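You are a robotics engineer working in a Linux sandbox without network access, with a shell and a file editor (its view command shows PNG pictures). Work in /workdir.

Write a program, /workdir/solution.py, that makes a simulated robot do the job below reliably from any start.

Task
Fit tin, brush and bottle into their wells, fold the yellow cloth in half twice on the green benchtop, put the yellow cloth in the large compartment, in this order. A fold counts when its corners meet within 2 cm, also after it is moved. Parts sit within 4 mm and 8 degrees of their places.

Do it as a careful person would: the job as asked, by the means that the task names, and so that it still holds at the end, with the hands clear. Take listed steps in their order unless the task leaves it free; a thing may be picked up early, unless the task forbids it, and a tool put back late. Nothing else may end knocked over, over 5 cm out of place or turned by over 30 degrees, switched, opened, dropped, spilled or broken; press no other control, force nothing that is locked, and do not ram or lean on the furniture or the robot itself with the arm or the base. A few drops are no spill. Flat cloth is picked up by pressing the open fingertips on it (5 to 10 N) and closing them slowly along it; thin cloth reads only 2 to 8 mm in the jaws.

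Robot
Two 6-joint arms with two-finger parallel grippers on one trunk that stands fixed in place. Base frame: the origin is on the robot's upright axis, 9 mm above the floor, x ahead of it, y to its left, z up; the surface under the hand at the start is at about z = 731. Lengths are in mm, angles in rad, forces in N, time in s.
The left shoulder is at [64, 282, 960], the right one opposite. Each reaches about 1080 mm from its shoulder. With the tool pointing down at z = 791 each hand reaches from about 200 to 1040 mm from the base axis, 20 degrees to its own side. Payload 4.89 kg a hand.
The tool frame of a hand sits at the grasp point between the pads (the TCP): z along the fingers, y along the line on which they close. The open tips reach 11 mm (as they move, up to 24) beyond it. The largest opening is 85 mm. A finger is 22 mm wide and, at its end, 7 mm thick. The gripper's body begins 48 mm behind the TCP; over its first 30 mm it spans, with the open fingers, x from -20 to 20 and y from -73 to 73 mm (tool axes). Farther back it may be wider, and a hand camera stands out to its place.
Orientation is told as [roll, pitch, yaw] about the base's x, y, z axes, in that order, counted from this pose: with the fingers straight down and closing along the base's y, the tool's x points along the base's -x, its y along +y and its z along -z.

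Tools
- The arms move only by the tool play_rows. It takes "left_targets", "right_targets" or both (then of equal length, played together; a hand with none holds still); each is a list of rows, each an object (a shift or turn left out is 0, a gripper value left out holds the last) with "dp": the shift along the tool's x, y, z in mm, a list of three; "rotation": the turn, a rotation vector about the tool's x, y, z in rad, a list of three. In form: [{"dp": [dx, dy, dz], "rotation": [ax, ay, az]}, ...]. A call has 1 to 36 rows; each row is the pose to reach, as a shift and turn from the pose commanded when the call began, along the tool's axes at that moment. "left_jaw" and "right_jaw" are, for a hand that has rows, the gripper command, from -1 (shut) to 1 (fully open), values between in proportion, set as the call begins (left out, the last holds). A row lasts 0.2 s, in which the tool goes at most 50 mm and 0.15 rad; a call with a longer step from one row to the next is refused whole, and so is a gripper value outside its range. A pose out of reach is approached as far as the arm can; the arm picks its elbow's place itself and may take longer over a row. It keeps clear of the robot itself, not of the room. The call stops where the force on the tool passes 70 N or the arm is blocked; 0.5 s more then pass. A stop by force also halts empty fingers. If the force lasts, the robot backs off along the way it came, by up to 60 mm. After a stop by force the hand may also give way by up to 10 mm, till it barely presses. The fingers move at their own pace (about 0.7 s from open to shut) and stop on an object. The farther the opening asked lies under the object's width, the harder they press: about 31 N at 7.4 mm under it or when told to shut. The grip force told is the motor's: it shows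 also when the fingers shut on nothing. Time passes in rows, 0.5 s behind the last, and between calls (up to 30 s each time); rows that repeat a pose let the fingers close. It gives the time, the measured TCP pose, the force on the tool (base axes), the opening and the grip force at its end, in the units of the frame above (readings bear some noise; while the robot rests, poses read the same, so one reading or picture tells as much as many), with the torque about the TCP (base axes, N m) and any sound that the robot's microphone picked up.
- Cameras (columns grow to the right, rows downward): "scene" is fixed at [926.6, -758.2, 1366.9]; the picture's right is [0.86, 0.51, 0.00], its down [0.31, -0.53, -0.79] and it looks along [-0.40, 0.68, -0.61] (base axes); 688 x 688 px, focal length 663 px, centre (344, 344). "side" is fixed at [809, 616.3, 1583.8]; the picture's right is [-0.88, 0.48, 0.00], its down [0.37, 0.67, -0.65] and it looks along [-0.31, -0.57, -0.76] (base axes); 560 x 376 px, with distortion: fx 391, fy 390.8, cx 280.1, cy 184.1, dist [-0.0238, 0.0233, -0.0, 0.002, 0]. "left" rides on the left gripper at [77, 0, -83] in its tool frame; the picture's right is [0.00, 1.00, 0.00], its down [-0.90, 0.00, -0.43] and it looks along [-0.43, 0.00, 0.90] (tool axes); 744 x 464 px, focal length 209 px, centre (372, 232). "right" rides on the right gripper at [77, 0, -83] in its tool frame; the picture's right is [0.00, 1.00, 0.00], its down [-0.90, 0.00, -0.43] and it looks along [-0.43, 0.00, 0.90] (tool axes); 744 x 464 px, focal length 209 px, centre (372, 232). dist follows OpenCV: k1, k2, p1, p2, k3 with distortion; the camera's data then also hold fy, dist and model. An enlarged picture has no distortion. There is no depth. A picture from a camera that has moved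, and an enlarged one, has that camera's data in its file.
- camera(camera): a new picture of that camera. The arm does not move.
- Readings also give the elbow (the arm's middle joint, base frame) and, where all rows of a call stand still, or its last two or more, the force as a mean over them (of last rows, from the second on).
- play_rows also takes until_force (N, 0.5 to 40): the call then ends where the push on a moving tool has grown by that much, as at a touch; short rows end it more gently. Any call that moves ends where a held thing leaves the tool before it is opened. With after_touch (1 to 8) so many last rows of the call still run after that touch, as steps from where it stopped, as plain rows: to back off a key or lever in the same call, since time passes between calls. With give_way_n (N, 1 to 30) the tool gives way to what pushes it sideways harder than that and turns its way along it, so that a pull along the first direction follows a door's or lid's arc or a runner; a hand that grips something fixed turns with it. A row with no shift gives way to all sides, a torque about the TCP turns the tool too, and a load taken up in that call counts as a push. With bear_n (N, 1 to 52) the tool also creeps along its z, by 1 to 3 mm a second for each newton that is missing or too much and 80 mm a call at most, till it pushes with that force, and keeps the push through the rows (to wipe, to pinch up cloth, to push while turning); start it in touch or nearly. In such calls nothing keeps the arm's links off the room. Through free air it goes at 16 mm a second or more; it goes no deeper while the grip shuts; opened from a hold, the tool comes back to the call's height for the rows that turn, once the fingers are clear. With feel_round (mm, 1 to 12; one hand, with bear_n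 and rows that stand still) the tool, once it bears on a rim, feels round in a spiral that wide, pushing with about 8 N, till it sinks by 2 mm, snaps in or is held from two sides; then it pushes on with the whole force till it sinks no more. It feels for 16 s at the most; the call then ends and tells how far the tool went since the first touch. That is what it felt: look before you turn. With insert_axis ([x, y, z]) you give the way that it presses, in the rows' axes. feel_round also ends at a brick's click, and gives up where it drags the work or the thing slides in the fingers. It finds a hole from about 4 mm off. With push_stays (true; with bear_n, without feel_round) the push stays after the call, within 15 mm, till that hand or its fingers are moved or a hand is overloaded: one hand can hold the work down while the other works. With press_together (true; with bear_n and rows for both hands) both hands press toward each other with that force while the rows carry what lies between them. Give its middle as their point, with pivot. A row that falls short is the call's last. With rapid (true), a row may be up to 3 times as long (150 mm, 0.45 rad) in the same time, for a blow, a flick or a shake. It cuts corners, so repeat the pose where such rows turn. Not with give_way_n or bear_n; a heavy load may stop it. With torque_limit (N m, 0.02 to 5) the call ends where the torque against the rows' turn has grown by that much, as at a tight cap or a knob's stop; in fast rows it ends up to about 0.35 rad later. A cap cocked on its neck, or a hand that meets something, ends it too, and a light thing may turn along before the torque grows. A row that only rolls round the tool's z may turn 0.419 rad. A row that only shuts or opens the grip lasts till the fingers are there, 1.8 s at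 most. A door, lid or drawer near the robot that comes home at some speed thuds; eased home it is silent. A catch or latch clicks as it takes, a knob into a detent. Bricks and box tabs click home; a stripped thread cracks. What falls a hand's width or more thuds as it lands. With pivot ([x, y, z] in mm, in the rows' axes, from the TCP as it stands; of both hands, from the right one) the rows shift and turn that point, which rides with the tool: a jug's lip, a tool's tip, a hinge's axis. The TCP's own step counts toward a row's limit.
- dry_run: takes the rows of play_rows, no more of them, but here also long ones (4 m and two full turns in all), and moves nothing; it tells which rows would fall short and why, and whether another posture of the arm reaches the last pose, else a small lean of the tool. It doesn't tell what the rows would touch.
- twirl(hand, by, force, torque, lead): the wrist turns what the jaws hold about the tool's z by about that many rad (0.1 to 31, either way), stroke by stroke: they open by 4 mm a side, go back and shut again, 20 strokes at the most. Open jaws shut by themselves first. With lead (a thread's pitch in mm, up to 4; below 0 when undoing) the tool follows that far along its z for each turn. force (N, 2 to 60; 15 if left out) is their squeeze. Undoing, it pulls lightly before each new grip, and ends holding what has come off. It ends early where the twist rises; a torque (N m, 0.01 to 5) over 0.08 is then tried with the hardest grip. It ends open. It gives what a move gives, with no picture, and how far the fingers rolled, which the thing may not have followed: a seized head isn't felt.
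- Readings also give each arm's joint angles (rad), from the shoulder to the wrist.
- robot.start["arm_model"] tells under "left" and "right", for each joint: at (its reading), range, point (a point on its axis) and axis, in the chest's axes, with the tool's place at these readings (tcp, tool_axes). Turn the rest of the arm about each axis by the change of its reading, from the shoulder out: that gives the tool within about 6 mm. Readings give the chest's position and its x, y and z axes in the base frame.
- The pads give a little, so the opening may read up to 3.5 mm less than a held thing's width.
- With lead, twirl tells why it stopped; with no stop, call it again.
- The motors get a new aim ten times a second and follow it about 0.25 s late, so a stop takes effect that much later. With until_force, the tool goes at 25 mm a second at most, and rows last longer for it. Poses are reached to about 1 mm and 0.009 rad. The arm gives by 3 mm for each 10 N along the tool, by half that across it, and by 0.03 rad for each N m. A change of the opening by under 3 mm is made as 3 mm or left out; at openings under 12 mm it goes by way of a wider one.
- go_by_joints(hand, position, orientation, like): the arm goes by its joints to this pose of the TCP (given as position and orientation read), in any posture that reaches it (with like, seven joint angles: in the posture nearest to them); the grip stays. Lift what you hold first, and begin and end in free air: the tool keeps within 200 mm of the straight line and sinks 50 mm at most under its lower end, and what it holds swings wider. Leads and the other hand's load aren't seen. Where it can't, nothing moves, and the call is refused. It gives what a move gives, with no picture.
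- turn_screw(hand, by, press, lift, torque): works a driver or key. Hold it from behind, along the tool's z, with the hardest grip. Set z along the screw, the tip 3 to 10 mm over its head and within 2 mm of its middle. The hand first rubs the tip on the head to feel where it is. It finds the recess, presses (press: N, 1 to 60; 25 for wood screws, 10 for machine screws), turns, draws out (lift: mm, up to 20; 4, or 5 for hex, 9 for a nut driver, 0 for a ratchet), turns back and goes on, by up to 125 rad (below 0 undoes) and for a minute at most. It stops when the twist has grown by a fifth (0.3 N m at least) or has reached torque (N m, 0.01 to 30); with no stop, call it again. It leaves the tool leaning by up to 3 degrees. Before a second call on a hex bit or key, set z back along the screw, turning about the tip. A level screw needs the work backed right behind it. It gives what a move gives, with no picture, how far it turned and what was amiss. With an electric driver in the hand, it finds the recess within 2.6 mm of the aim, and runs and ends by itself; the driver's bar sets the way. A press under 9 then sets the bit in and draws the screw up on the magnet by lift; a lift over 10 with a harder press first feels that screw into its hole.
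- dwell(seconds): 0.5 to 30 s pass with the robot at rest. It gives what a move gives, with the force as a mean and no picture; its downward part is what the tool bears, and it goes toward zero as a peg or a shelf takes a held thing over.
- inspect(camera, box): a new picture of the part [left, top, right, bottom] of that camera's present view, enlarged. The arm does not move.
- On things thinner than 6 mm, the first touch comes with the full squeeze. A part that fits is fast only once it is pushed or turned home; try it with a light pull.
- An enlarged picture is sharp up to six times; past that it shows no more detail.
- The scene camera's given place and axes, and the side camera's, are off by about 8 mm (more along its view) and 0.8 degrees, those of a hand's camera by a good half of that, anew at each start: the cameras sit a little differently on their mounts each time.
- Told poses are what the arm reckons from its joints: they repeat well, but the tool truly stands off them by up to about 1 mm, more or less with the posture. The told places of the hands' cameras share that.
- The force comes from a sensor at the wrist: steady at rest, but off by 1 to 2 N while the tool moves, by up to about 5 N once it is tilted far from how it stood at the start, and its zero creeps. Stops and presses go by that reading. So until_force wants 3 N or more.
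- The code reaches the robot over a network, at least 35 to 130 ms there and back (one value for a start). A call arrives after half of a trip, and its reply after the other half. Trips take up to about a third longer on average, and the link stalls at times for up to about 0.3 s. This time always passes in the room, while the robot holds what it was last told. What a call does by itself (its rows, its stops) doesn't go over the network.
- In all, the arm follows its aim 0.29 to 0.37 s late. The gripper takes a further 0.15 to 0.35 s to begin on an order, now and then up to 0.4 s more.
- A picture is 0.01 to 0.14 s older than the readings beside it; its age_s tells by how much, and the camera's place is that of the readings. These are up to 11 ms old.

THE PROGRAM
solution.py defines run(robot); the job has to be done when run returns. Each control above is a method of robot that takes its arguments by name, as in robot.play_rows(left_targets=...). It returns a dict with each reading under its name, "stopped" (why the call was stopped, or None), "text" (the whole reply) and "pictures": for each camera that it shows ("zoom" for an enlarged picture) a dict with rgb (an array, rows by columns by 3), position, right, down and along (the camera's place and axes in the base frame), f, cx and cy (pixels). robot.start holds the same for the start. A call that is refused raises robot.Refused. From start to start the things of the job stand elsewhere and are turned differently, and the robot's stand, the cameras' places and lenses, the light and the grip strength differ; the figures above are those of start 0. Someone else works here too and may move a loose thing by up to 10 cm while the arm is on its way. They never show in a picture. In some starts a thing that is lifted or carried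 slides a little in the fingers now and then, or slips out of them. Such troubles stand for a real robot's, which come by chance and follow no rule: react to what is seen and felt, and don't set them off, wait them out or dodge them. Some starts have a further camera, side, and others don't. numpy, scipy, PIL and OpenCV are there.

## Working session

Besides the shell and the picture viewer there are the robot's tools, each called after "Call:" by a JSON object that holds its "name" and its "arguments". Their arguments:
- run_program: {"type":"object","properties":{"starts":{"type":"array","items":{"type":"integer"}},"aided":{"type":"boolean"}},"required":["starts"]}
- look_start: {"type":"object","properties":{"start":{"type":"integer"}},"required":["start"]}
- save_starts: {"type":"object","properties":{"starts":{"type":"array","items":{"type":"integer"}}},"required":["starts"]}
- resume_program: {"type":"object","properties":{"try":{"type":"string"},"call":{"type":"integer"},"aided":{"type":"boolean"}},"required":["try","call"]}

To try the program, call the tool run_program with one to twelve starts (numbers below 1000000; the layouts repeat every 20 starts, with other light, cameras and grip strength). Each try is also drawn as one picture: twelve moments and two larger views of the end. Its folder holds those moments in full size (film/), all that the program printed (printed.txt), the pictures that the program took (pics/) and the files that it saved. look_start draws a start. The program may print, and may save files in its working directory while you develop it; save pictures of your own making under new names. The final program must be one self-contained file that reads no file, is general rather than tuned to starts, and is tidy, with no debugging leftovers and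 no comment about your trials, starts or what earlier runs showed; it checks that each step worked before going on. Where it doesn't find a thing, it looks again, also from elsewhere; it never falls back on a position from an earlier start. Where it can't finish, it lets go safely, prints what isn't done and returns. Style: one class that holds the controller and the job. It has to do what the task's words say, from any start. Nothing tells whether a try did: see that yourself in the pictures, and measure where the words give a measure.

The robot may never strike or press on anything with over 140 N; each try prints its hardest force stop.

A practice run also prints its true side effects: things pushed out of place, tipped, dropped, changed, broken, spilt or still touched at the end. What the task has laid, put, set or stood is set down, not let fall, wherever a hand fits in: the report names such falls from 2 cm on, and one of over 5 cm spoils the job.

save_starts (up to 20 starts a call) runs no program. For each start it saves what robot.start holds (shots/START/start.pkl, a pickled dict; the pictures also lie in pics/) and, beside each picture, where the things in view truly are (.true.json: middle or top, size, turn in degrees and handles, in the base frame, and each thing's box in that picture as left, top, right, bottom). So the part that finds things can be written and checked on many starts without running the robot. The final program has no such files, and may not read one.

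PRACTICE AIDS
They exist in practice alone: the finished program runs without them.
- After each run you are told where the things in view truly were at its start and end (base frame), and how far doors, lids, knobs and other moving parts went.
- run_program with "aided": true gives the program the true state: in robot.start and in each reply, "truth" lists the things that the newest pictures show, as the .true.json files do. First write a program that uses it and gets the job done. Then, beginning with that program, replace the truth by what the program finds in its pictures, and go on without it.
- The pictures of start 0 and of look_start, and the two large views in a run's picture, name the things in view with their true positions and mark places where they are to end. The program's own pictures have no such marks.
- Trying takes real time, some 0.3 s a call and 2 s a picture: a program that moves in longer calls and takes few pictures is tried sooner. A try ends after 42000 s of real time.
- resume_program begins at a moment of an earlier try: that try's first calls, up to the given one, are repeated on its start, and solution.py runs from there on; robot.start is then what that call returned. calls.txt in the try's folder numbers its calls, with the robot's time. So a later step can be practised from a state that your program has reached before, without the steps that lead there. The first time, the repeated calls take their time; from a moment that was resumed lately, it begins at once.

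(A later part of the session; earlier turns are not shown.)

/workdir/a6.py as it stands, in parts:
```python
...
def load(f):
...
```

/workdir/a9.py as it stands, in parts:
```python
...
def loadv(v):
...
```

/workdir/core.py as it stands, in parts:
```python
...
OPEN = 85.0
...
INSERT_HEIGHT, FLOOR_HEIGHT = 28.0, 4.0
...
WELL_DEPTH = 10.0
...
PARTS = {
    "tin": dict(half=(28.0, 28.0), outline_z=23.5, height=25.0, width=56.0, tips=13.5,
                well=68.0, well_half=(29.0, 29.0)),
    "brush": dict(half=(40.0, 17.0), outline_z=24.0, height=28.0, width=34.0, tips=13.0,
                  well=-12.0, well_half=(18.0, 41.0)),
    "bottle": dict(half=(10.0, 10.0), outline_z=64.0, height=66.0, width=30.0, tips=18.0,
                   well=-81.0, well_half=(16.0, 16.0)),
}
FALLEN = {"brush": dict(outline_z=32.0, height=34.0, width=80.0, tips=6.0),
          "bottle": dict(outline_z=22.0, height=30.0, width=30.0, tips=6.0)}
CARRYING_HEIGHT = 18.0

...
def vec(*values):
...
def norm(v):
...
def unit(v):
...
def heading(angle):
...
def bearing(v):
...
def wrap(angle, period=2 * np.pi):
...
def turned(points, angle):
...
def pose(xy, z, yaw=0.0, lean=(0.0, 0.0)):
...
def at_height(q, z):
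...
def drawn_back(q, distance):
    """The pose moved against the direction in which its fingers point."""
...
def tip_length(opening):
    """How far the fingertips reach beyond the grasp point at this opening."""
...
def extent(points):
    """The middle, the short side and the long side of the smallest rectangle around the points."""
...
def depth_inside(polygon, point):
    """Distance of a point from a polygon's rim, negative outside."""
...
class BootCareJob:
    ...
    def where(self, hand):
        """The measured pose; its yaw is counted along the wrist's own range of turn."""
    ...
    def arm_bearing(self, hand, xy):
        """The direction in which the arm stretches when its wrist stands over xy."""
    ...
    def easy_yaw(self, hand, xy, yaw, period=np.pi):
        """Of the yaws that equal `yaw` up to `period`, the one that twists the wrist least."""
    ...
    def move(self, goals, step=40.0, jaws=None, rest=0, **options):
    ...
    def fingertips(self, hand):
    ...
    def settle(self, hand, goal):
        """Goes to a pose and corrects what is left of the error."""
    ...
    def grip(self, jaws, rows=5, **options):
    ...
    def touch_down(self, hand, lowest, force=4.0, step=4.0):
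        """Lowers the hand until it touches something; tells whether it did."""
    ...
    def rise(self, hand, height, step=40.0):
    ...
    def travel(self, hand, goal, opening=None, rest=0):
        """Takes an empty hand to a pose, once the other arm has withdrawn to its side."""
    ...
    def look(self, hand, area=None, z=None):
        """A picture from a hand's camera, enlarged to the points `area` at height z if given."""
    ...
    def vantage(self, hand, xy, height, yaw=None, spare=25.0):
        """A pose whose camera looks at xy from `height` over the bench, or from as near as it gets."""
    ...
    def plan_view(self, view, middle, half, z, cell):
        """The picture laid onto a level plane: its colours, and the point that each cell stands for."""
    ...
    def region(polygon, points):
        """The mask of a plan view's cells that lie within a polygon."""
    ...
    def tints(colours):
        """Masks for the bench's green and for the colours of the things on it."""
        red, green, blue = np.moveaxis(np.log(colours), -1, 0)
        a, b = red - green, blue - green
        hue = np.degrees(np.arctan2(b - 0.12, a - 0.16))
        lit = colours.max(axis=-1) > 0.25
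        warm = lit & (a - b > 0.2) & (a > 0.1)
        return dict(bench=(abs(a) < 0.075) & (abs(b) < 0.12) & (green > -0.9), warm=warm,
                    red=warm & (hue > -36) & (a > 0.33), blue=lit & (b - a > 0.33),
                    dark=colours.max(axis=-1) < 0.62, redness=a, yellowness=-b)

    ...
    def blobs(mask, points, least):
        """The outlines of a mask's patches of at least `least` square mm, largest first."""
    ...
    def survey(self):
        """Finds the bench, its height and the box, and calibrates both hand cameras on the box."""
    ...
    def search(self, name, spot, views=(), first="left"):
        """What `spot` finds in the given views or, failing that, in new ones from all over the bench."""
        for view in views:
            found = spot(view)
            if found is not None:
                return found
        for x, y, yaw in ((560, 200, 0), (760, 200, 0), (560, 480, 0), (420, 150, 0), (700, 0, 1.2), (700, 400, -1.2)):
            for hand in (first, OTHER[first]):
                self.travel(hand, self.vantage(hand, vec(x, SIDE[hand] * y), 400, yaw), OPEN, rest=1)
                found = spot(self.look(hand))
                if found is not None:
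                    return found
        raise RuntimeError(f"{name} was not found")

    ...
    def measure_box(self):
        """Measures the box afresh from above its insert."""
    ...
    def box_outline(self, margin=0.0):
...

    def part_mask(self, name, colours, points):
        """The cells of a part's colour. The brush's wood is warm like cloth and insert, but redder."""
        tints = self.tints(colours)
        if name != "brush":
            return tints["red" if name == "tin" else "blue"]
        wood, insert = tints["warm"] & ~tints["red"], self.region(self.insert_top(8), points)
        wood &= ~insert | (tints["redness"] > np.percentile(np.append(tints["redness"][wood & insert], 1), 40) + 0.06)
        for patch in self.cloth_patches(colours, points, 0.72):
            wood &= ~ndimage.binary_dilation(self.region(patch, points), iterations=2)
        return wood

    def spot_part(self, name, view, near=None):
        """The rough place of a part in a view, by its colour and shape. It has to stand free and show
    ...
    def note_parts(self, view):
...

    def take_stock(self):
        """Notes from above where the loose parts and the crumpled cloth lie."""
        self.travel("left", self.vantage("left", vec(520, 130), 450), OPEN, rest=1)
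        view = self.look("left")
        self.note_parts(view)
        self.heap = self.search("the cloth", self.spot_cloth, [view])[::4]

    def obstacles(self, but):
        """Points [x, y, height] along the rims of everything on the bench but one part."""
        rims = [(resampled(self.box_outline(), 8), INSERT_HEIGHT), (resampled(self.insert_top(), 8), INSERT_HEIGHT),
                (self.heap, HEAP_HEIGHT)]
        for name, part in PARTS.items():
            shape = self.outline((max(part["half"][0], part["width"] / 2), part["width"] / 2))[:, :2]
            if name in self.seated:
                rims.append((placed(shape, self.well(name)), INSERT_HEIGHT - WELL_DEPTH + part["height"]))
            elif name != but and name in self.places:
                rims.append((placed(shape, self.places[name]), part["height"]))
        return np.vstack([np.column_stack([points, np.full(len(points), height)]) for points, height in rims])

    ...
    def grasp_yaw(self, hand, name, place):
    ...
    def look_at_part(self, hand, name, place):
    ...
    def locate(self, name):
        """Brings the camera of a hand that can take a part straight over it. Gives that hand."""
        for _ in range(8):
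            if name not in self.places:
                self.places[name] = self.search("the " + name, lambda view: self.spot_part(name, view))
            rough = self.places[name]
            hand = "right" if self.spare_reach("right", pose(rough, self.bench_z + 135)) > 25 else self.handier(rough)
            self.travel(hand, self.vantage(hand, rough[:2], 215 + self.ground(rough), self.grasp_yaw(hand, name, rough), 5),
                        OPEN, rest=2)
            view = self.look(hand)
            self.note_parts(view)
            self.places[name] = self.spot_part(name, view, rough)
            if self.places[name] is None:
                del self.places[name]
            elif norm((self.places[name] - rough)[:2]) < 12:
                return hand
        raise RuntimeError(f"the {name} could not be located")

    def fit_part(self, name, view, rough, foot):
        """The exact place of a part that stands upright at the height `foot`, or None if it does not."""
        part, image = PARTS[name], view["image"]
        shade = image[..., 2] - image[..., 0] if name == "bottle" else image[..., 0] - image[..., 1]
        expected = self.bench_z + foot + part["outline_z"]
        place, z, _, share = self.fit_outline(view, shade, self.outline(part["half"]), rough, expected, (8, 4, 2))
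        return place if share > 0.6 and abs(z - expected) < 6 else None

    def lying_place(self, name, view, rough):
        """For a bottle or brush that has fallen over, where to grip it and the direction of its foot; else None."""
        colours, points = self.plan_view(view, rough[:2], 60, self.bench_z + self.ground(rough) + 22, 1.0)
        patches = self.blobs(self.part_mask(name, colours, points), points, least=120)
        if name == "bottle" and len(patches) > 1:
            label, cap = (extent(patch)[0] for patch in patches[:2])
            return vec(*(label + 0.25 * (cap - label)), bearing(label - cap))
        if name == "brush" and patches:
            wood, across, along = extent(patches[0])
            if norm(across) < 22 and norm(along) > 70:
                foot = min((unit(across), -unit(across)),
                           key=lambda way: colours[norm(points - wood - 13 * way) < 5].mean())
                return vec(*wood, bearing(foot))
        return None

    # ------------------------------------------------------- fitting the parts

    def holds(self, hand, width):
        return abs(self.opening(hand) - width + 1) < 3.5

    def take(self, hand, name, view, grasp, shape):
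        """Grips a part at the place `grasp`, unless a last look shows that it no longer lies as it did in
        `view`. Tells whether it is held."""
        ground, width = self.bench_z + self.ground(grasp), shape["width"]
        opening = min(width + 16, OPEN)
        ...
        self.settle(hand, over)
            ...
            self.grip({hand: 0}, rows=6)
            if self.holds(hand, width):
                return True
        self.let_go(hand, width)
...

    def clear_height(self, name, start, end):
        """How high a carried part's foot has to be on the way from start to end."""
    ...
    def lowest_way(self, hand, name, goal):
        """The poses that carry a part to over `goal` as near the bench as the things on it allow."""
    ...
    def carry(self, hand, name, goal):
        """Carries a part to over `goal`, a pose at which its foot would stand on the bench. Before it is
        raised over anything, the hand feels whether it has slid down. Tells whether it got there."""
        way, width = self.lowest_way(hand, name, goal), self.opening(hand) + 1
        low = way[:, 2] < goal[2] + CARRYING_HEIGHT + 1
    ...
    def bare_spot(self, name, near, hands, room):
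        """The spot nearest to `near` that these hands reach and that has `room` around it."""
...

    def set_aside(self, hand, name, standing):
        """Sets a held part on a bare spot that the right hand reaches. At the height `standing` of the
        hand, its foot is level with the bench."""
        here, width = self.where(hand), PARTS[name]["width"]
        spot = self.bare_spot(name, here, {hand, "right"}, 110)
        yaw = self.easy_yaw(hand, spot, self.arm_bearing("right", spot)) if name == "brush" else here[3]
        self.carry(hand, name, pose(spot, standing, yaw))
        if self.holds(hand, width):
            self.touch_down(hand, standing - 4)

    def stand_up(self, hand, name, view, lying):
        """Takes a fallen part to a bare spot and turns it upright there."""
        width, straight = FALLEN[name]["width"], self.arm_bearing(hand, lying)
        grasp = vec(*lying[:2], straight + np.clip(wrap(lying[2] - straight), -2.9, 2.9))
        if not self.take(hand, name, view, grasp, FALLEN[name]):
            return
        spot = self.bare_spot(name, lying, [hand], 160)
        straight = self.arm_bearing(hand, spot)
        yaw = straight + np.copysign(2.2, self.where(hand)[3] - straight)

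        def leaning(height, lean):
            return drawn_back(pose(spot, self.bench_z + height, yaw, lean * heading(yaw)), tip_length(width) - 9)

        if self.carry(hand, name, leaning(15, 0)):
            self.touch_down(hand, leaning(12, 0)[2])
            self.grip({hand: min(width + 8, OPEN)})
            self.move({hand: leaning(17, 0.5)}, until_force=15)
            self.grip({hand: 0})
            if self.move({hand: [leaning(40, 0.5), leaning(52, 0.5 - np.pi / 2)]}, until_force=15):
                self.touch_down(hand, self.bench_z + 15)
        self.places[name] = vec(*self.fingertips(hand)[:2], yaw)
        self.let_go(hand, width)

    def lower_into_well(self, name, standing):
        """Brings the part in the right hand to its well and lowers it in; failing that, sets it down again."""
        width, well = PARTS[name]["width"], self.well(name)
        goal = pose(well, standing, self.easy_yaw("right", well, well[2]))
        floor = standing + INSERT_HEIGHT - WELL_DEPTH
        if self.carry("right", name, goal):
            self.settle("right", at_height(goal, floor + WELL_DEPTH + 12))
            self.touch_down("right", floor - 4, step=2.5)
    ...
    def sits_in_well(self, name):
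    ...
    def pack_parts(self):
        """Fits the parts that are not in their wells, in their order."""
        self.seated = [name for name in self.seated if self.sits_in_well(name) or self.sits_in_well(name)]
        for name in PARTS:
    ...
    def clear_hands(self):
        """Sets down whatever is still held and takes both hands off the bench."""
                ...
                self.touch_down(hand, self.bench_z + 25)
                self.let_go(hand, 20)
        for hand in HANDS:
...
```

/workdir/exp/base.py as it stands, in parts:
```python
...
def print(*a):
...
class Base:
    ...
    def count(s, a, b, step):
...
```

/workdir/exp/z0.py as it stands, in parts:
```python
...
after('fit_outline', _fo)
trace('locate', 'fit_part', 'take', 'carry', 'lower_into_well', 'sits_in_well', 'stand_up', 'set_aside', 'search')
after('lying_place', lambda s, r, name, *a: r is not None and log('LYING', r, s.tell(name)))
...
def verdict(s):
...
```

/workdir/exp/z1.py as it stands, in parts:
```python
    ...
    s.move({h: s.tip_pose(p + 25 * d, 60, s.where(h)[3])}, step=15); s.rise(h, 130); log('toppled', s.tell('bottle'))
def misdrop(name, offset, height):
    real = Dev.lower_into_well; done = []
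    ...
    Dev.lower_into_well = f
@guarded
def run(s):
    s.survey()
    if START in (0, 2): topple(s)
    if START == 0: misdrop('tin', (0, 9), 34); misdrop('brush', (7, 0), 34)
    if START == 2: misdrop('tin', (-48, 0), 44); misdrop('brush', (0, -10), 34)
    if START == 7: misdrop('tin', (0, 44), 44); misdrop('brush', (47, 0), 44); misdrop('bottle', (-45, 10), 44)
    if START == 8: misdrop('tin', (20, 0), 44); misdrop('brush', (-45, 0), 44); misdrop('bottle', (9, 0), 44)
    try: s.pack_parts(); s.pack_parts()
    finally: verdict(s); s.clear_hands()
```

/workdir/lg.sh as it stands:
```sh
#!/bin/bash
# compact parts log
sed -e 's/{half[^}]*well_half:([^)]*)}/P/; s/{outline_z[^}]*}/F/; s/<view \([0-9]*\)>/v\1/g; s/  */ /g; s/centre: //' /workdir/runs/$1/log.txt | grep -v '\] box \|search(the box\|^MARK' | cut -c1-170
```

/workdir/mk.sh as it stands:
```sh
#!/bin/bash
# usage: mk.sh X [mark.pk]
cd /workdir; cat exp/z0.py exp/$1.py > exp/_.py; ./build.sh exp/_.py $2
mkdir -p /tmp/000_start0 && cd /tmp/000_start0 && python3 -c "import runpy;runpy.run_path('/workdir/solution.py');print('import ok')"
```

```bash
cd /workdir && python3 - <<'E'
import re
def sub(f,a,b):
    s=open(f).read(); assert s.count(a)==1,(f,a,s.count(a)); open(f,'w').write(s.replace(a,b))
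h='src/00_head.py'
sub(h,'outline_z=23.5, height=25.0','outline_z=21.5, height=25.0')
sub(h,'outline_z=24.0, height=28.0','outline_z=22.0, height=28.0')
sub(h,'outline_z=64.0','outline_z=61.5')
sub(h,'''FALLEN = {"brush": dict(outline_z=32.0, height=34.0, width=80.0, tips=6.0),
          "bottle": dict(outline_z=22.0, height=30.0, width=30.0, tips=6.0)}
''','''# The same for parts that have fallen over, with the quarter turns that set them upright.
FALLEN = {
    "tin": dict(outline_z=23.0, height=25.0, width=56.0, tips=6.0, turns=2),
    "brush": dict(outline_z=32.0, height=34.0, width=80.0, tips=6.0, turns=1),
    "bottle": dict(outline_z=22.0, height=30.0, width=30.0, tips=6.0, turns=1),
}
''')
c='src/20_camera.py'
sub(c,'''                    red=warm & (hue > -36) & (a > 0.33), blue=lit & (b - a > 0.33),
                    dark=colours.max(axis=-1) < 0.62, redness=a, yellowness=-b)''','''                    red=warm & (a > 0.33) & (hue > np.where(a > 0.62, -48, -36)), blue=lit & (b - a > 0.33),
                    pale=~warm & (a > 0.08) & (green > 0.05), dark=colours.max(axis=-1) < 0.62,
                    redness=a, yellowness=-b)''')
sub('src/30_survey.py','((560, 200, 0), (760, 200, 0), (560, 480, 0), (420, 150, 0), (700, 0, 1.2), (700, 400, -1.2))','((400, 250, 0), (650, 200, 0), (480, 480, 0), (700, 0, 1.2), (700, 400, -1.2))')
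p='src/40_parts.py'
sub(p,'''        """The cells of a part's colour. The brush's wood is warm like cloth and insert, but redder."""
        tints = self.tints(colours)
        if name != "brush":
            return tints["red" if name == "tin" else "blue"]
''','''        """The cells of a part's colour. The tin has a red lid and a pale bottom; the brush's wood is
        warm like cloth and insert, but redder."""
        tints = self.tints(colours)
        if name == "tin":
            return tints["red" if self.shows_lid(colours, points) else "pale"]
        if name == "bottle":
            return tints["blue"]
''')
sub(p,'''    def part_mask(self''','''    def shows_lid(self, colours, points):
        return bool(self.blobs(self.tints(colours)["red"] & self.region(self.bench, points), points, least=500))

    def part_mask(self''')
sub(p,'''        self.travel("left", self.vantage("left", vec(520, 130), 450), OPEN, rest=1)
        view = self.look("left")
        self.note_parts(view)
        self.heap = self.search("the cloth", self.spot_cloth, [view])[::4]
''','''        self.travel("left", self.vantage("left", vec(450, 130), 450, 0.0), OPEN, rest=1)
        views = [self.look("left")]
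        self.heap = self.search("the cloth", self.spot_cloth, views)[::4]
        for name in PARTS:
            self.search_part(name, views)
''')
sub(p,'''    def take_stock(self):''','''    def search_part(self, name, views=()):
        self.places[name] = self.search("the " + name, lambda view: self.spot_part(name, view), views)

    def take_stock(self):''')
sub(p,'elif name != but and name in self.places:','elif name != but:')
sub(p,'''            if name not in self.places:
                self.places[name] = self.search("the " + name, lambda view: self.spot_part(name, view))
''','')
sub(p,'''                del self.places[name]
''','''                self.search_part(name, [view])
''')
sub(p,'share > 0.6 and abs(z - expected) < 6','share > 0.82 and abs(z - expected) < 5')
s=open(p).read(); a=s.index('    def lying_place'); b=s.index('    # ------------------------------------------------------- fitting')
s=s[:a]+'''    def lying_place(self, name, view, rough):
        """For a part that has fallen over, where to grip it and the direction of its foot; else None."""
        colours, points = self.plan_view(view, rough[:2], 60, self.bench_z + self.ground(rough) + 22, 1.0)
        if name == "tin":
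            return None if self.shows_lid(colours, points) else vec(*rough[:2], self.grasp_yaw(view["hand"], name, rough))
        patches = self.blobs(self.part_mask(name, colours, points), points, least=120)
        if name == "bottle" and len(patches) > 1:
            label, cap = (extent(patch)[0] for patch in patches[:2])
            return vec(*(label + 0.25 * (cap - label)), bearing(label - cap))
        for wood, across, along in map(extent, patches):
            if norm(wood - rough[:2]) < 15 and norm(across) < 22 and norm(along) > 70:
                # The dark bristles show beside the wood, against a ground that is alike on both sides.
                shades = [colours[norm(points - wood - aside * unit(across)) < 4].mean() for aside in (-30, -13, 13, 30)]
                ground = shades[0] if abs(shades[0] - shades[1]) < abs(shades[2] - shades[3]) else shades[3]
                return vec(*wood, bearing(across * np.sign(abs(shades[2] - ground) - abs(shades[1] - ground))))
        return None

'''+s[b:]
open(p,'w').write(s)
E
cat src/*.py > core.py; cat > c3.py <<'E'
from a9 import *
s,v,d=loadv('runs/056_start8/v128'); rough=vec(554.3,-482.5,1.4)
print(s.lying_place('brush',v,rough), d['truth']['boot brush'])
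colours,points=s.plan_view(v,rough[:2],60,s.bench_z+26,1.0)
for p in s.blobs(s.part_mask('brush',colours,points),points,120): w,a,l=extent(p); print(w,norm(a),norm(l))
print(np.int32(100*colours[::3,60].mean(-1)))
E
python3 c3.py
```

```text
None {'name': 'boot brush', 'centre': [555.0, -483.0, 757.0], 'size': [80.0, 34.0, 28.0], 'yaw': -102.0, 'tilt': 79, 'foot_top_z': [737.0, 776.0]}
[ 554.28 -483.19] 29.995019103108294 84.7169240072874
[ 50  49  49  49  48  47  47  46  44  44  43  42  41  40  40  48  77  99 100  91  89  72  31  42  43  43  17  20  76 121 122 122 122 121 121 120  73  92 105 109 111]
```

```bash
cd /workdir && python3 - <<'E'
def sub(f,a,b):
    s=open(f).read(); assert s.count(a)==1,(f,a,s.count(a)); open(f,'w').write(s.replace(a,b))
p='src/40_parts.py'
s=open(p).read(); a=s.index('        for wood, across, along in map(extent'); b=s.index('        return None\n\n    # ------------------------------------------------------- fitting')
s=s[:a]+'''        if name == "brush" and self.ground(rough) == 0:
            across = heading(rough[2] + np.pi / 2)
            along, aside = np.moveaxis(turned(points - rough[:2], -rough[2]), -1, 0)
            bristles = aside[(abs(along) < 25) & (abs(aside) < 28) & (colours.max(axis=-1) < 0.5)]
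            if len(bristles) > 450:
                return vec(*rough[:2], bearing(np.copysign(1, bristles.mean()) * across))
'''+s[b:]
a=s.index('    def holds('); b=s.index('    def clear_height')
s=s[:a]+'''    def holds(self, hand):
        return self.asked[hand] == 0 and self.opening(hand) > 15

    def take(self, hand, name, view, grasp, shape):
        """Grips a part at the place `grasp`, unless a last look shows that it no longer lies as it did in
        `view`. Tells whether it is held."""
        ground, width = self.bench_z + self.ground(grasp), shape["width"]
        opening = min(width + 16, OPEN)
        over = pose(grasp, ground + shape["height"] + 14 + tip_length(opening), grasp[2])
        self.move({hand: [at_height(over, self.where(hand)[2]), at_height(over, over[2] + 20)]}, jaws={hand: opening})
        self.settle(hand, over)
        was, now = (self.plan_view(seen, grasp[:2], 45, ground + shape["outline_z"], 1.0) for seen in (view, self.look(hand)))
        if self.tints(now[0])["bench"][self.part_mask(name, *was)].mean() > 0.3:
            return False
        if not self.touch_down(hand, ground + shape["tips"] + tip_length(width), force=6):
            self.grip({hand: 0}, rows=6)
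        if not self.holds(hand) and shape["height"] < 40:
            self.nudge(hand, name, grasp)
        return self.holds(hand)

    def nudge(self, hand, name, place):
        """Presses on a low part that could not be gripped and draws it away from what is in the fingers' way."""
        things = self.obstacles(name)[:, :2]
        way = max(map(heading, np.arange(0, 2 * np.pi, 0.4)), key=lambda d: norm(things - place[:2] - 8 * d).min())
        self.rise(hand, 100, step=20)
        self.grip({hand: 0})
        self.touch_down(hand, self.bench_z + 40)
        self.move({hand: self.where(hand) + pose(35 * way, 0)}, step=5, bear_n=4)
        self.rise(hand, 130)

    def let_go(self, hand):
        self.grip({hand: min(self.opening(hand) + 11, OPEN)})
        self.move({hand: drawn_back(self.where(hand), 60)}, step=20)

'''+s[b:]
a=s.index('    def set_aside')
s=s[:a]+'''    def set_aside(self, hand, name, standing):
        """Sets a held part on a bare spot that the right hand reaches. At the height `standing` of the
        hand, its foot is about level with the bench."""
        here = self.where(hand)
        spot = self.bare_spot(name, here, {hand, "right"}, 110)
        yaw = self.easy_yaw(hand, spot, self.arm_bearing("right", spot)) if name == "brush" else here[3]
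        self.carry(hand, name, pose(spot, standing, yaw))
        if self.holds(hand):
            self.touch_down(hand, standing - 25)

    def stand_up(self, hand, name, view, lying):
        """Takes a fallen part to a bare spot and turns it upright there."""
        shape, straight = FALLEN[name], self.arm_bearing(hand, lying)
        grasp = vec(*lying[:2], straight + np.clip(wrap(lying[2] - straight), -2.9, 2.9))
        if not self.take(hand, name, view, grasp, shape):
            return
        spot, to_pads = self.bare_spot(name, lying, [hand], 160), tip_length(shape["width"]) - 9
        straight = self.arm_bearing(hand, spot)
        yaw = straight + np.copysign(2.2, self.where(hand)[3] - straight)

        def leaning(height, lean):
            return drawn_back(pose(spot, self.bench_z + height, yaw, lean * heading(yaw)), to_pads)

        arrived = self.carry(hand, name, leaning(15, 0))
        for _ in range(shape["turns"] if arrived else 0):
            self.touch_down(hand, self.bench_z + 15)
            height = drawn_back(self.where(hand), -to_pads)[2] - self.bench_z
            self.grip({hand: min(shape["width"] + 8, OPEN)})
            self.move({hand: leaning(height + 2, 0.5)}, until_force=15)
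            self.grip({hand: 0})
            self.move({hand: [leaning(40, 0.5), leaning(52, 0.5 - np.pi / 2)]}, until_force=15)
        if self.holds(hand):
            self.touch_down(hand, self.bench_z + 15)
        self.places[name] = vec(*self.fingertips(hand)[:2], yaw)
        self.let_go(hand)

    def lower_into_well(self, name, standing):
        """Brings the part in the right hand to its well and lowers it in; failing that, sets it down again."""
        well = self.well(name)
        goal = pose(well, standing, self.easy_yaw("right", well, well[2]))
        on_rim = standing + INSERT_HEIGHT
        if self.carry("right", name, goal):
            self.settle("right", at_height(goal, on_rim + 12))
            self.touch_down("right", on_rim - WELL_DEPTH - 4, step=2.5)
            if self.where("right")[2] > on_rim - 3 and self.holds("right"):
                self.grip({"right": 0}, bear_n=8, feel_round=4)
            if self.where("right")[2] < on_rim - 3:
                return
        if self.holds("right") and depth_inside(self.box_outline(45), self.where("right")) > 0:
            self.set_aside("right", name, standing + WELL_DEPTH)
        elif self.holds("right"):
            self.touch_down("right", standing - 4)

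    def fit_into_well(self, name):
        part = PARTS[name]
        for _ in range(12):
            self.measure_box()
            if norm((self.places[name] - self.well(name))[:2]) < 25 and self.sits_in_well(name):
                self.seated.append(name)
                return
            hand = self.locate(name)
            rough = self.places[name]
            view, foot = self.look_at_part(hand, name, rough), self.ground(rough)
            exact = self.fit_part(name, view, rough, foot)
            lying = self.lying_place(name, view, rough) if exact is None or name == "tin" else None
            place, askew = rough if exact is None else exact, exact is None and foot > 0
            if lying is not None:
                self.stand_up(hand, name, view, lying)
            elif self.take(hand, name, view, vec(*place[:2], self.grasp_yaw(hand, name, place)),
                           dict(part, tips=5.0) if askew else part):
                standing = self.where(hand)[2] - foot
                if hand == "right" and not askew and abs(self.opening(hand) + 1 - part["width"]) < 3.5:
                    self.lower_into_well(name, standing)
                else:
                    self.set_aside(hand, name, standing + askew * WELL_DEPTH)
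                self.places[name] = self.where(hand)[[0, 1, 3]]
                self.let_go(hand)
        raise RuntimeError(f"the {name} would not go into its well")
'''
open(p,'w').write(s)
sub(p,'way, width = self.lowest_way(hand, name, goal), self.opening(hand) + 1','way = self.lowest_way(hand, name, goal)')
sub(p,'self.holds(hand, width)','self.holds(hand)')
j='src/90_job.py'
sub(j,' if self.sits_in_well(name) or self.sits_in_well(name)]',' if self.sits_in_well(name)]')
sub(j,'self.let_go(hand, 20)','self.let_go(hand)')
sub('exp/z0.py',"'set_aside', 'search')","'set_aside', 'search', 'nudge')")
s=open('exp/z1.py').read()
a=s.index('def misdrop'); b=s.index('@guarded')
open('exp/z1.py','w').write(s[a:b]+'''@guarded
def run(s):
    s.survey()
    if START == 0: misdrop('tin', (0, 44), 44); misdrop('brush', (7, 0), 34); misdrop('bottle', (45, 0), 44)
    if START == 2: misdrop('tin', (-48, 0), 44); misdrop('brush', (47, 0), 44); misdrop('bottle', (-45, 10), 44)
    if START == 7: misdrop('brush', (-45, 0), 44); misdrop('bottle', (9, 0), 44)
    if START == 8: misdrop('brush', (-60, 0), 44); misdrop('bottle', (0, -28), 44)
    if START == 9: misdrop('brush', (55, 0), 44); misdrop('bottle', (-58, 0), 44); misdrop('tin', (0, 58), 44)
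    try: s.pack_parts(); s.pack_parts()
    finally: verdict(s); s.clear_hands()
''')
E
./mk.sh z1; python3 names.py core.py
```

```text
undefined attrs ['sits_in_well']
unused methods ['__init__', 'run']
undefined names ['trouble']
unused top ['run']Traceback (most recent call last):
  File "<string>", line 1, in <module>
    import runpy;runpy.run_path('/workdir/solution.py');print('import ok')
                 ~~~~~~~~~~~~~~^^^^^^^^^^^^^^^^^^^^^^^^
  File "<frozen runpy>", line 294, in run_path
  File "<frozen runpy>", line 98, in _run_module_code
  File "<frozen runpy>", line 88, in _run_code
  File "/workdir/solution.py", line 1562, in <module>
    trace('locate', 'fit_part', 'take', 'carry', 'lower_into_well', 'sits_in_well', 'stand_up', 'set_aside', 'search', 'nudge')
    ~~~~~^^^^^^^^^^^^^^^^^^^^^^^^^^^^^^^^^^^^^^^^^^^^^^^^^^^^^^^^^^^^^^^^^^^^^^^^^^^^^^^^^^^^^^^^^^^^^^^^^^^^^^^^^^^^^^^^^^^^^^
  File "/workdir/solution.py", line 1520, in trace
    setattr(Dev, name, make(name, getattr(Dev, name)))
                                  ~~~~~~~^^^^^^^^^^^
AttributeError: type object 'Dev' has no attribute 'sits_in_well'. Did you mean: 'fit_into_well'?
```

Call:
{"name": "run_program", "arguments": {"starts": [0,2,7,8,9], "aided": true}}

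```text
start 0: the program crashed; ended at 0 s after 0 calls; force stops 0; side effects: none; picture: runs/057_start0/film.png
truly, at the start (base frame, mm): red balm tin middle [557.0, 405.0, 743.0], turned 30.0 degrees; boot brush middle [581.0, 296.0, 745.0], turned 75.0 degrees; small oil bottle middle [532.0, 163.0, 764.0], turned -27.0 degrees; yellow cloth middle [764.0, 230.0, 752.0], its own corners [[713.0, 371.0, 736.0], [737.0, 219.0, 731.0], [889.0, 146.0, 731.0], [675.0, 188.0, 731.0]], 28% lying open; green benchtop top [816.0, -4.0, 731.0], turned -86.0 degrees; large compartment top [644.0, -351.0, 735.0], turned -86.0 degrees; black care box middle [684.0, -348.0, 746.0], turned -86.0 degrees
truly, at the end (base frame, mm): red balm tin middle [557.0, 405.0, 743.0], turned 30.0 degrees; boot brush middle [581.0, 296.0, 745.0], turned 75.0 degrees; small oil bottle middle [532.0, 163.0, 764.0], turned -27.0 degrees; yellow cloth middle [764.0, 230.0, 752.0], its own corners [[713.0, 371.0, 736.0], [737.0, 219.0, 731.0], [889.0, 146.0, 731.0], [675.0, 188.0, 731.0]], 28% lying open; green benchtop top [816.0, -4.0, 731.0], turned -86.0 degrees; large compartment top [644.0, -351.0, 735.0], turned -86.0 degrees; black care box middle [684.0, -348.0, 746.0], turned -86.0 degrees
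Traceback (most recent call last):
  File "solution.py", line 1562, in <module>
    trace('locate', 'fit_part', 'take', 'carry', 'lower_into_well', 'sits_in_well', 'stand_up', 'set_aside', 'search', 'nudge')
    ~~~~~^^^^^^^^^^^^^^^^^^^^^^^^^^^^^^^^^^^^^^^^^^^^^^^^^^^^^^^^^^^^^^^^^^^^^^^^^^^^^^^^^^^^^^^^^^^^^^^^^^^^^^^^^^^^^^^^^^^^^^
  File "solution.py", line 1520, in trace
    setattr(Dev, name, make(name, getattr(Dev, name)))
                                  ~~~~~~~^^^^^^^^^^^
AttributeError: type object 'Dev' has no attribute 'sits_in_well'. Did you mean: 'fit_into_well'?

start 2: the program crashed; ended at 0 s after 0 calls; force stops 0; side effects: none; picture: runs/057_start2/film.png
truly, at the start (base frame, mm): red balm tin middle [628.0, 229.0, 752.0], turned -89.0 degrees; boot brush middle [532.0, -122.0, 753.0], turned -160.0 degrees; small oil bottle middle [511.0, -32.0, 772.0], turned 55.0 degrees; yellow cloth middle [776.0, -64.0, 760.0], its own corners [[734.0, 43.0, 740.0], [759.0, -67.0, 740.0], [892.0, -172.0, 740.0], [702.0, -55.0, 742.0]], 27% lying open; green benchtop top [758.0, -275.0, 739.0], turned -103.0 degrees; large compartment top [494.0, -558.0, 743.0], turned -103.0 degrees; black care box middle [533.0, -567.0, 754.0], turned -103.0 degrees
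truly, at the end (base frame, mm): red balm tin middle [628.0, 229.0, 752.0], turned -89.0 degrees; boot brush middle [532.0, -122.0, 753.0], turned -160.0 degrees; small oil bottle middle [511.0, -32.0, 772.0], turned 55.0 degrees; yellow cloth middle [776.0, -64.0, 760.0], its own corners [[734.0, 43.0, 740.0], [759.0, -67.0, 740.0], [892.0, -172.0, 740.0], [702.0, -55.0, 742.0]], 27% lying open; green benchtop top [758.0, -275.0, 739.0], turned -103.0 degrees; large compartment top [494.0, -558.0, 743.0], turned -103.0 degrees; black care box middle [533.0, -567.0, 754.0], turned -103.0 degrees
Traceback (most recent call last):
  File "solution.py", line 1562, in <module>
    trace('locate', 'fit_part', 'take', 'carry', 'lower_into_well', 'sits_in_well', 'stand_up', 'set_aside', 'search', 'nudge')
    ~~~~~^^^^^^^^^^^^^^^^^^^^^^^^^^^^^^^^^^^^^^^^^^^^^^^^^^^^^^^^^^^^^^^^^^^^^^^^^^^^^^^^^^^^^^^^^^^^^^^^^^^^^^^^^^^^^^^^^^^^^^
  File "solution.py", line 1520, in trace
    setattr(Dev, name, make(name, getattr(Dev, name)))
                                  ~~~~~~~^^^^^^^^^^^
AttributeError: type object 'Dev' has no attribute 'sits_in_well'. Did you mean: 'fit_into_well'?

start 7: the program crashed; ended at 0 s after 0 calls; force stops 0; side effects: none; picture: runs/057_start7/film.png
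truly, at the start (base frame, mm): red balm tin middle [418.0, 394.0, 745.0], turned -27.0 degrees; boot brush middle [400.0, 174.0, 746.0], turned -174.0 degrees; small oil bottle middle [362.0, 95.0, 765.0], turned -62.0 degrees; yellow cloth middle [579.0, 266.0, 754.0], its own corners [[534.0, 379.0, 734.0], [537.0, 259.0, 733.0], [706.0, 198.0, 733.0], [491.0, 245.0, 734.0]], 28% lying open; green benchtop top [666.0, 54.0, 732.0], turned -81.0 degrees; large compartment top [526.0, -307.0, 736.0], turned -81.0 degrees; black care box middle [565.0, -301.0, 747.0], turned -81.0 degrees
truly, at the end (base frame, mm): red balm tin middle [418.0, 394.0, 745.0], turned -27.0 degrees; boot brush middle [400.0, 174.0, 746.0], turned -174.0 degrees; small oil bottle middle [362.0, 95.0, 765.0], turned -62.0 degrees; yellow cloth middle [579.0, 266.0, 754.0], its own corners [[534.0, 379.0, 734.0], [537.0, 259.0, 733.0], [706.0, 198.0, 733.0], [491.0, 245.0, 734.0]], 28% lying open; green benchtop top [666.0, 54.0, 732.0], turned -81.0 degrees; large compartment top [526.0, -307.0, 736.0], turned -81.0 degrees; black care box middle [565.0, -301.0, 747.0], turned -81.0 degrees
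Traceback (most recent call last):
  File "solution.py", line 1562, in <module>
    trace('locate', 'fit_part', 'take', 'carry', 'lower_into_well', 'sits_in_well', 'stand_up', 'set_aside', 'search', 'nudge')
    ~~~~~^^^^^^^^^^^^^^^^^^^^^^^^^^^^^^^^^^^^^^^^^^^^^^^^^^^^^^^^^^^^^^^^^^^^^^^^^^^^^^^^^^^^^^^^^^^^^^^^^^^^^^^^^^^^^^^^^^^^^^
  File "solution.py", line 1520, in trace
    setattr(Dev, name, make(name, getattr(Dev, name)))
                                  ~~~~~~~^^^^^^^^^^^
AttributeError: type object 'Dev' has no attribute 'sits_in_well'. Did you mean: 'fit_into_well'?

start 8: the program crashed; ended at 0 s after 0 calls; force stops 0; side effects: none; picture: runs/057_start8/film.png
truly, at the start (base frame, mm): red balm tin middle [549.0, 269.0, 748.0], turned 10.0 degrees; boot brush middle [524.0, 158.0, 750.0], turned -5.0 degrees; small oil bottle middle [576.0, -37.0, 769.0], turned -52.0 degrees; yellow cloth middle [734.0, 53.0, 755.0], its own corners [[790.0, 193.0, 737.0], [728.0, 49.0, 737.0], [802.0, -89.0, 737.0], [638.0, 93.0, 737.0]], 32% lying open; green benchtop top [739.0, -168.0, 736.0], turned -102.0 degrees; large compartment top [479.0, -455.0, 740.0], turned -102.0 degrees; black care box middle [518.0, -463.0, 751.0], turned -102.0 degrees
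truly, at the end (base frame, mm): red balm tin middle [549.0, 269.0, 748.0], turned 10.0 degrees; boot brush middle [524.0, 158.0, 750.0], turned -5.0 degrees; small oil bottle middle [576.0, -37.0, 769.0], turned -52.0 degrees; yellow cloth middle [734.0, 53.0, 755.0], its own corners [[790.0, 193.0, 737.0], [728.0, 49.0, 737.0], [802.0, -89.0, 737.0], [638.0, 93.0, 737.0]], 32% lying open; green benchtop top [739.0, -168.0, 736.0], turned -102.0 degrees; large compartment top [479.0, -455.0, 740.0], turned -102.0 degrees; black care box middle [518.0, -463.0, 751.0], turned -102.0 degrees
Traceback (most recent call last):
  File "solution.py", line 1562, in <module>
    trace('locate', 'fit_part', 'take', 'carry', 'lower_into_well', 'sits_in_well', 'stand_up', 'set_aside', 'search', 'nudge')
    ~~~~~^^^^^^^^^^^^^^^^^^^^^^^^^^^^^^^^^^^^^^^^^^^^^^^^^^^^^^^^^^^^^^^^^^^^^^^^^^^^^^^^^^^^^^^^^^^^^^^^^^^^^^^^^^^^^^^^^^^^^^
  File "solution.py", line 1520, in trace
    setattr(Dev, name, make(name, getattr(Dev, name)))
                                  ~~~~~~~^^^^^^^^^^^
AttributeError: type object 'Dev' has no attribute 'sits_in_well'. Did you mean: 'fit_into_well'?

start 9: the program crashed; ended at 0 s after 0 calls; force stops 0; side effects: none; picture: runs/057_start9/film.png
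truly, at the start (base frame, mm): red balm tin middle [491.0, 303.0, 749.0], turned -18.0 degrees; boot brush middle [509.0, 181.0, 751.0], turned -135.0 degrees; small oil bottle middle [426.0, -58.0, 770.0], turned -17.0 degrees; yellow cloth middle [691.0, 160.0, 757.0], its own corners [[706.0, 282.0, 738.0], [652.0, 162.0, 743.0], [747.0, 19.0, 738.0], [602.0, 196.0, 738.0]], 30% lying open; green benchtop top [727.0, -160.0, 737.0], turned -96.0 degrees; large compartment top [501.0, -475.0, 741.0], turned -96.0 degrees; black care box middle [541.0, -478.0, 752.0], turned -96.0 degrees
truly, at the end (base frame, mm): red balm tin middle [491.0, 303.0, 749.0], turned -18.0 degrees; boot brush middle [509.0, 181.0, 751.0], turned -135.0 degrees; small oil bottle middle [426.0, -58.0, 770.0], turned -17.0 degrees; yellow cloth middle [691.0, 160.0, 757.0], its own corners [[706.0, 282.0, 738.0], [652.0, 162.0, 743.0], [747.0, 19.0, 738.0], [602.0, 196.0, 738.0]], 30% lying open; green benchtop top [727.0, -160.0, 737.0], turned -96.0 degrees; large compartment top [501.0, -475.0, 741.0], turned -96.0 degrees; black care box middle [541.0, -478.0, 752.0], turned -96.0 degrees
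Traceback (most recent call last):
  File "solution.py", line 1562, in <module>
    trace('locate', 'fit_part', 'take', 'carry', 'lower_into_well', 'sits_in_well', 'stand_up', 'set_aside', 'search', 'nudge')
    ~~~~~^^^^^^^^^^^^^^^^^^^^^^^^^^^^^^^^^^^^^^^^^^^^^^^^^^^^^^^^^^^^^^^^^^^^^^^^^^^^^^^^^^^^^^^^^^^^^^^^^^^^^^^^^^^^^^^^^^^^^^
  File "solution.py", line 1520, in trace
    setattr(Dev, name, make(name, getattr(Dev, name)))
                                  ~~~~~~~^^^^^^^^^^^
AttributeError: type object 'Dev' has no attribute 'sits_in_well'. Did you mean: 'fit_into_well'?
```

```bash
cd /workdir && cat > ed.py <<'E'
def sub(f,a,b):
    f={'h':'src/00_head.py','m':'src/10_motion.py','c':'src/20_camera.py','s':'src/30_survey.py','p':'src/40_parts.py','sp':'src/50_spread.py','f':'src/60_fold.py','j':'src/90_job.py'}.get(f,f)
    s=open(f).read(); assert s.count(a)==1,(f,a,s.count(a)); open(f,'w').write(s.replace(a,b))
E
python3 - <<'E'
from ed import sub
sub('p','    def fit_into_well','''    def sits_in_well(self, name):
        well, foot = self.well(name), INSERT_HEIGHT - WELL_DEPTH
        yaw = self.easy_yaw("right", well, well[2])
        self.travel("right", self.vantage("right", well[:2], 215 + foot, yaw), OPEN, rest=2)
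        place = self.fit_part(name, self.look_at_part("right", name, well), well, foot)
        return place is not None and norm((place - well)[:2]) < 2.5

    def fit_into_well''')
E
./mk.sh z1; python3 names.py core.py
```

```text
import ok
undefined attrs []
unused methods ['__init__', 'run']
undefined names ['trouble']
unused top ['run']
```

Call:
{"name": "run_program", "arguments": {"starts": [0,2,7,8,9], "aided": true}}

```text
start 0: the program ran to its end; ended at 280 s after 112 calls; force stops 0; side effects: none; picture: runs/058_start0/film.png
truly, at the start (base frame, mm): red balm tin middle [557.0, 405.0, 743.0], turned 30.0 degrees; boot brush middle [581.0, 296.0, 745.0], turned 75.0 degrees; small oil bottle middle [532.0, 163.0, 764.0], turned -27.0 degrees; yellow cloth middle [764.0, 230.0, 752.0], its own corners [[713.0, 371.0, 736.0], [737.0, 219.0, 731.0], [889.0, 146.0, 731.0], [675.0, 188.0, 731.0]], 28% lying open; green benchtop top [816.0, -4.0, 731.0], turned -86.0 degrees; large compartment top [644.0, -351.0, 735.0], turned -86.0 degrees; black care box middle [684.0, -348.0, 746.0], turned -86.0 degrees
truly, at the end (base frame, mm): 
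RuntimeError: the tin could not be located

start 2: the program ran to its end; ended at 655 s after 261 calls; force stops 0; side effects: none; picture: runs/058_start2/film.png
truly, at the start (base frame, mm): red balm tin middle [628.0, 229.0, 752.0], turned -89.0 degrees; boot brush middle [532.0, -122.0, 753.0], turned -160.0 degrees; small oil bottle middle [511.0, -32.0, 772.0], turned 55.0 degrees; yellow cloth middle [776.0, -64.0, 760.0], its own corners [[734.0, 43.0, 740.0], [759.0, -67.0, 740.0], [892.0, -172.0, 740.0], [702.0, -55.0, 742.0]], 27% lying open; green benchtop top [758.0, -275.0, 739.0], turned -103.0 degrees; large compartment top [494.0, -558.0, 743.0], turned -103.0 degrees; black care box middle [533.0, -567.0, 754.0], turned -103.0 degrees
truly, at the end (base frame, mm): red balm tin middle [649.0, -523.0, 770.0], turned 124.0 degrees; boot brush middle [632.0, -601.0, 771.0], turned 77.0 degrees; small oil bottle middle [615.0, -668.0, 790.0], turned 102.0 degrees; yellow cloth middle [776.0, -64.0, 760.0], its own corners [[734.0, 43.0, 740.0], [759.0, -67.0, 740.0], [892.0, -172.0, 740.0], [702.0, -55.0, 742.0]], 27% lying open; green benchtop top [758.0, -275.0, 739.0], turned -103.0 degrees; large compartment top [495.0, -558.0, 743.0], turned -103.0 degrees; black care box middle [534.0, -567.0, 754.0], turned -103.0 degrees

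start 7: the program ran to its end; ended at 280 s after 106 calls; force stops 0; side effects: none; picture: runs/058_start7/film.png
truly, at the start (base frame, mm): red balm tin middle [418.0, 394.0, 745.0], turned -27.0 degrees; boot brush middle [400.0, 174.0, 746.0], turned -174.0 degrees; small oil bottle middle [362.0, 95.0, 765.0], turned -62.0 degrees; yellow cloth middle [579.0, 266.0, 754.0], its own corners [[534.0, 379.0, 734.0], [537.0, 259.0, 733.0], [706.0, 198.0, 733.0], [491.0, 245.0, 734.0]], 28% lying open; green benchtop top [666.0, 54.0, 732.0], turned -81.0 degrees; large compartment top [526.0, -307.0, 736.0], turned -81.0 degrees; black care box middle [565.0, -301.0, 747.0], turned -81.0 degrees
truly, at the end (base frame, mm): red balm tin middle [657.0, -218.0, 763.0], turned -166.0 degrees; boot brush middle [571.0, -312.0, 750.0], turned 99.0 degrees; small oil bottle middle [362.0, 95.0, 765.0], turned -62.0 degrees; yellow cloth middle [579.0, 266.0, 754.0], its own corners [[534.0, 379.0, 734.0], [537.0, 259.0, 733.0], [706.0, 198.0, 733.0], [491.0, 245.0, 734.0]], 28% lying open; green benchtop top [666.0, 54.0, 732.0], turned -81.0 degrees; large compartment top [526.0, -307.0, 736.0], turned -81.0 degrees
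RuntimeError: the brush was not found

start 8: the program ran to its end; ended at 495 s after 191 calls; force stops 0; side effects: none; picture: runs/058_start8/film.png
truly, at the start (base frame, mm): red balm tin middle [549.0, 269.0, 748.0], turned 10.0 degrees; boot brush middle [524.0, 158.0, 750.0], turned -5.0 degrees; small oil bottle middle [576.0, -37.0, 769.0], turned -52.0 degrees; yellow cloth middle [734.0, 53.0, 755.0], its own corners [[790.0, 193.0, 737.0], [728.0, 49.0, 737.0], [802.0, -89.0, 737.0], [638.0, 93.0, 737.0]], 32% lying open; green benchtop top [739.0, -168.0, 736.0], turned -102.0 degrees; large compartment top [479.0, -455.0, 740.0], turned -102.0 degrees; black care box middle [518.0, -463.0, 751.0], turned -102.0 degrees
truly, at the end (base frame, mm): red balm tin middle [633.0, -417.0, 766.0], turned -138.0 degrees; boot brush middle [617.0, -496.0, 768.0], turned -102.0 degrees; small oil bottle middle [602.0, -563.0, 787.0], turned 121.0 degrees; yellow cloth middle [734.0, 53.0, 755.0], its own corners [[790.0, 193.0, 737.0], [728.0, 49.0, 737.0], [802.0, -89.0, 737.0], [638.0, 93.0, 737.0]], 32% lying open; green benchtop top [739.0, -168.0, 736.0], turned -102.0 degrees; large compartment top [479.0, -455.0, 740.0], turned -102.0 degrees; black care box middle [518.0, -463.0, 751.0], turned -102.0 degrees

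start 9: the program ran to its end; ended at 456 s after 217 calls; force stops 0; side effects: none; picture: runs/058_start9/film.png
truly, at the start (base frame, mm): red balm tin middle [491.0, 303.0, 749.0], turned -18.0 degrees; boot brush middle [509.0, 181.0, 751.0], turned -135.0 degrees; small oil bottle middle [426.0, -58.0, 770.0], turned -17.0 degrees; yellow cloth middle [691.0, 160.0, 757.0], its own corners [[706.0, 282.0, 738.0], [652.0, 162.0, 743.0], [747.0, 19.0, 738.0], [602.0, 196.0, 738.0]], 30% lying open; green benchtop top [727.0, -160.0, 737.0], turned -96.0 degrees; large compartment top [501.0, -475.0, 741.0], turned -96.0 degrees; black care box middle [541.0, -478.0, 752.0], turned -96.0 degrees
truly, at the end (base frame, mm): 
RuntimeError: the brush would not go into its well
```

```bash
cd /workdir && for s in 0 2 7 8 9; do echo == $s; ./lg.sh 058_start$s | sed -n '/MISDROP/,$p' | grep 'MISDROP\|LYING\|stand_up\|nudge\|set_aside\|search\|-> False' | sed 's/, v[0-9]*, \[[^]]*\]//' | cut -c1-120 | head -12 ; done
```

```text
== 0
MISDROP tin
 [80 196s] search(the tin, fn, (v71)) -> [ 778. -164. 0.] 
 [94 231s] search(the tin, fn, (v85)) -> [ 778. -164. 0.] 
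 [108 265s] search(the tin, fn, (v99)) -> [ 778. -164. 0.] 
== 2
MISDROP tin
 [65 160s] nudge(right, tin, [ 591.4 -507.2 -0.56]) -> None {[538, -494, 756], yaw: 125, tilt: 0}
[65 160s] take(right, tin, P) -> False {[538, -494, 756], yaw: 125, tilt: 0}
 [97 224s] search(the brush, fn, (v94)) -> [ 534. -122. 0.35] 
[105 237s] take(right, brush, P) -> False {[472, -149, 753], yaw: -160, tilt: 0}
MISDROP brush
LYING [ 704.3 -620.2 2.97] {[702, -619, 756], yaw: 82, tilt: 90}
[146 363s] stand_up(right, brush) -> None {[635, -300, 753], yaw: 142, tilt: 0}
MISDROP bottle
LYING [ 528.73 -638.53 -0.24] {[530, -639, 758], yaw: -103, tilt: 90}
 [207 519s] nudge(right, bottle, [ 528.73 -638.53 -0.24]) -> None {[535, -630, 758], yaw: -103, tilt: 90}
 [207 519s] take(right, bottle, F) -> False {[535, -630, 758], yaw: -103, tilt: 90}
== 7
MISDROP brush
 self.search_part(name, [view])
 File "solution.py", line 681, in search_part
 self.places[name] = self.search("the " + name, lambda view: self.spot_part(name, view), views)
 File "solution.py", line 525, in search
== 8
MISDROP brush
 [91 237s] nudge(right, brush, [ 558.11 -483.15 -1.79]) -> None {[525, -471, 754], yaw: -102, tilt: 0}
[91 237s] take(right, brush, P) -> False {[525, -471, 754], yaw: -102, tilt: 0}
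MISDROP bottle
LYING [ 583.29 -647.91 1.35] {[584, -646, 751], yaw: 168, tilt: 90}
[161 420s] stand_up(right, bottle) -> None {[561, -201, 769], yaw: -127, tilt: 0}
== 9
MISDROP tin
[68 174s] sits_in_well(tin) -> False {[646, -445, 777], yaw: -160, tilt: 0}
 [96 227s] search(the brush, fn, (v93)) -> [510. 182. 0.87] 
MISDROP brush
LYING [ 778.7 -524.3 -0. ] {[697, -506, 795], yaw: 85, tilt: 0}
 [123 308s] take(right, brush, F) -> False {[697, -506, 795], yaw: 85, tilt: 0}
[123 308s] stand_up(right, brush) -> None {[697, -506, 795], yaw: 85, tilt: 0}
LYING [ 778.7 -524.3 -0. ] {[697, -506, 795], yaw: 85, tilt: 0}
 [131 321s] take(right, brush, F) -> False {[697, -506, 795], yaw: 85, tilt: 0}
[131 321s] stand_up(right, brush) -> None {[697, -506, 795], yaw: 85, tilt: 0}
LYING [ 778.7 -524.3 -0. ] {[697, -506, 795], yaw: 85, tilt: 0}
 [141 336s] take(right, brush, F) -> False {[697, -506, 795], yaw: 85, tilt: 0}
```

```bash
cd /workdir && cat > c4.py <<'E'
from a9 import *
import glob
for run,last in (('058_start2',97),('058_start9',96)):
    prev=None
    for f in sorted(glob.glob(f'runs/{run}/v*.pkl')):
        d=pickle.load(open(f,'rb')); b=d['state']['places'].get('brush')
        if b is not None and (prev is None or norm(b[:2]-prev[:2])>20) and int(f[-7:-4])<=last: print(f,b)
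        prev=b
E
python3 c4.py; ls runs/058_start9/v1[012]*.png runs/058_start7/v0[67]*.png runs/058_start0/v0[678]*.png | sed 's/runs.058_//' | tr '\n' ' '
```

```text
runs/058_start2/v031.pkl [ 532.   -120.      0.35]
runs/058_start2/v054.pkl [ 830.   -180.      2.09]
runs/058_start9/v031.pkl [510.   182.     0.87]
runs/058_start9/v034.pkl [734.   390.     0.35]
runs/058_start9/v052.pkl [ 756.   -578.      2.09]
start0/v065.png start0/v067.png start0/v069.png start0/v071.png start0/v074.png start0/v077.png start0/v080.png start0/v083.png start0/v085.png start0/v088.png start7/v060.png start7/v063.png start7/v073.png start7/v075.png start7/v078.png start9/v100.png start9/v105.png start9/v115.png start9/v117.png start9/v119.png start9/v120.png start9/v123.png start9/v125.png start9/v127.png start9/v128.png 
```

```bash
cd /workdir && ls runs/058_start2/v0[45]*.png runs/058_start9/v0[345]*.png| sed 's/runs.058_//' | tr '\n' ' '; H=230 python3 mont.py view/m.jpg 3 400 runs/058_start2/v053.png runs/058_start9/v033.png runs/058_start9/v119.png runs/058_start9/v120.png runs/058_start7/v075.png runs/058_start0/v083.png
```

```text
start2/v051.png start2/v053.png start2/v054.png start2/v059.png start9/v031.png start9/v033.png start9/v034.png start9/v037.png start9/v049.png start9/v051.png start9/v052.png start9/v057.png 
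```

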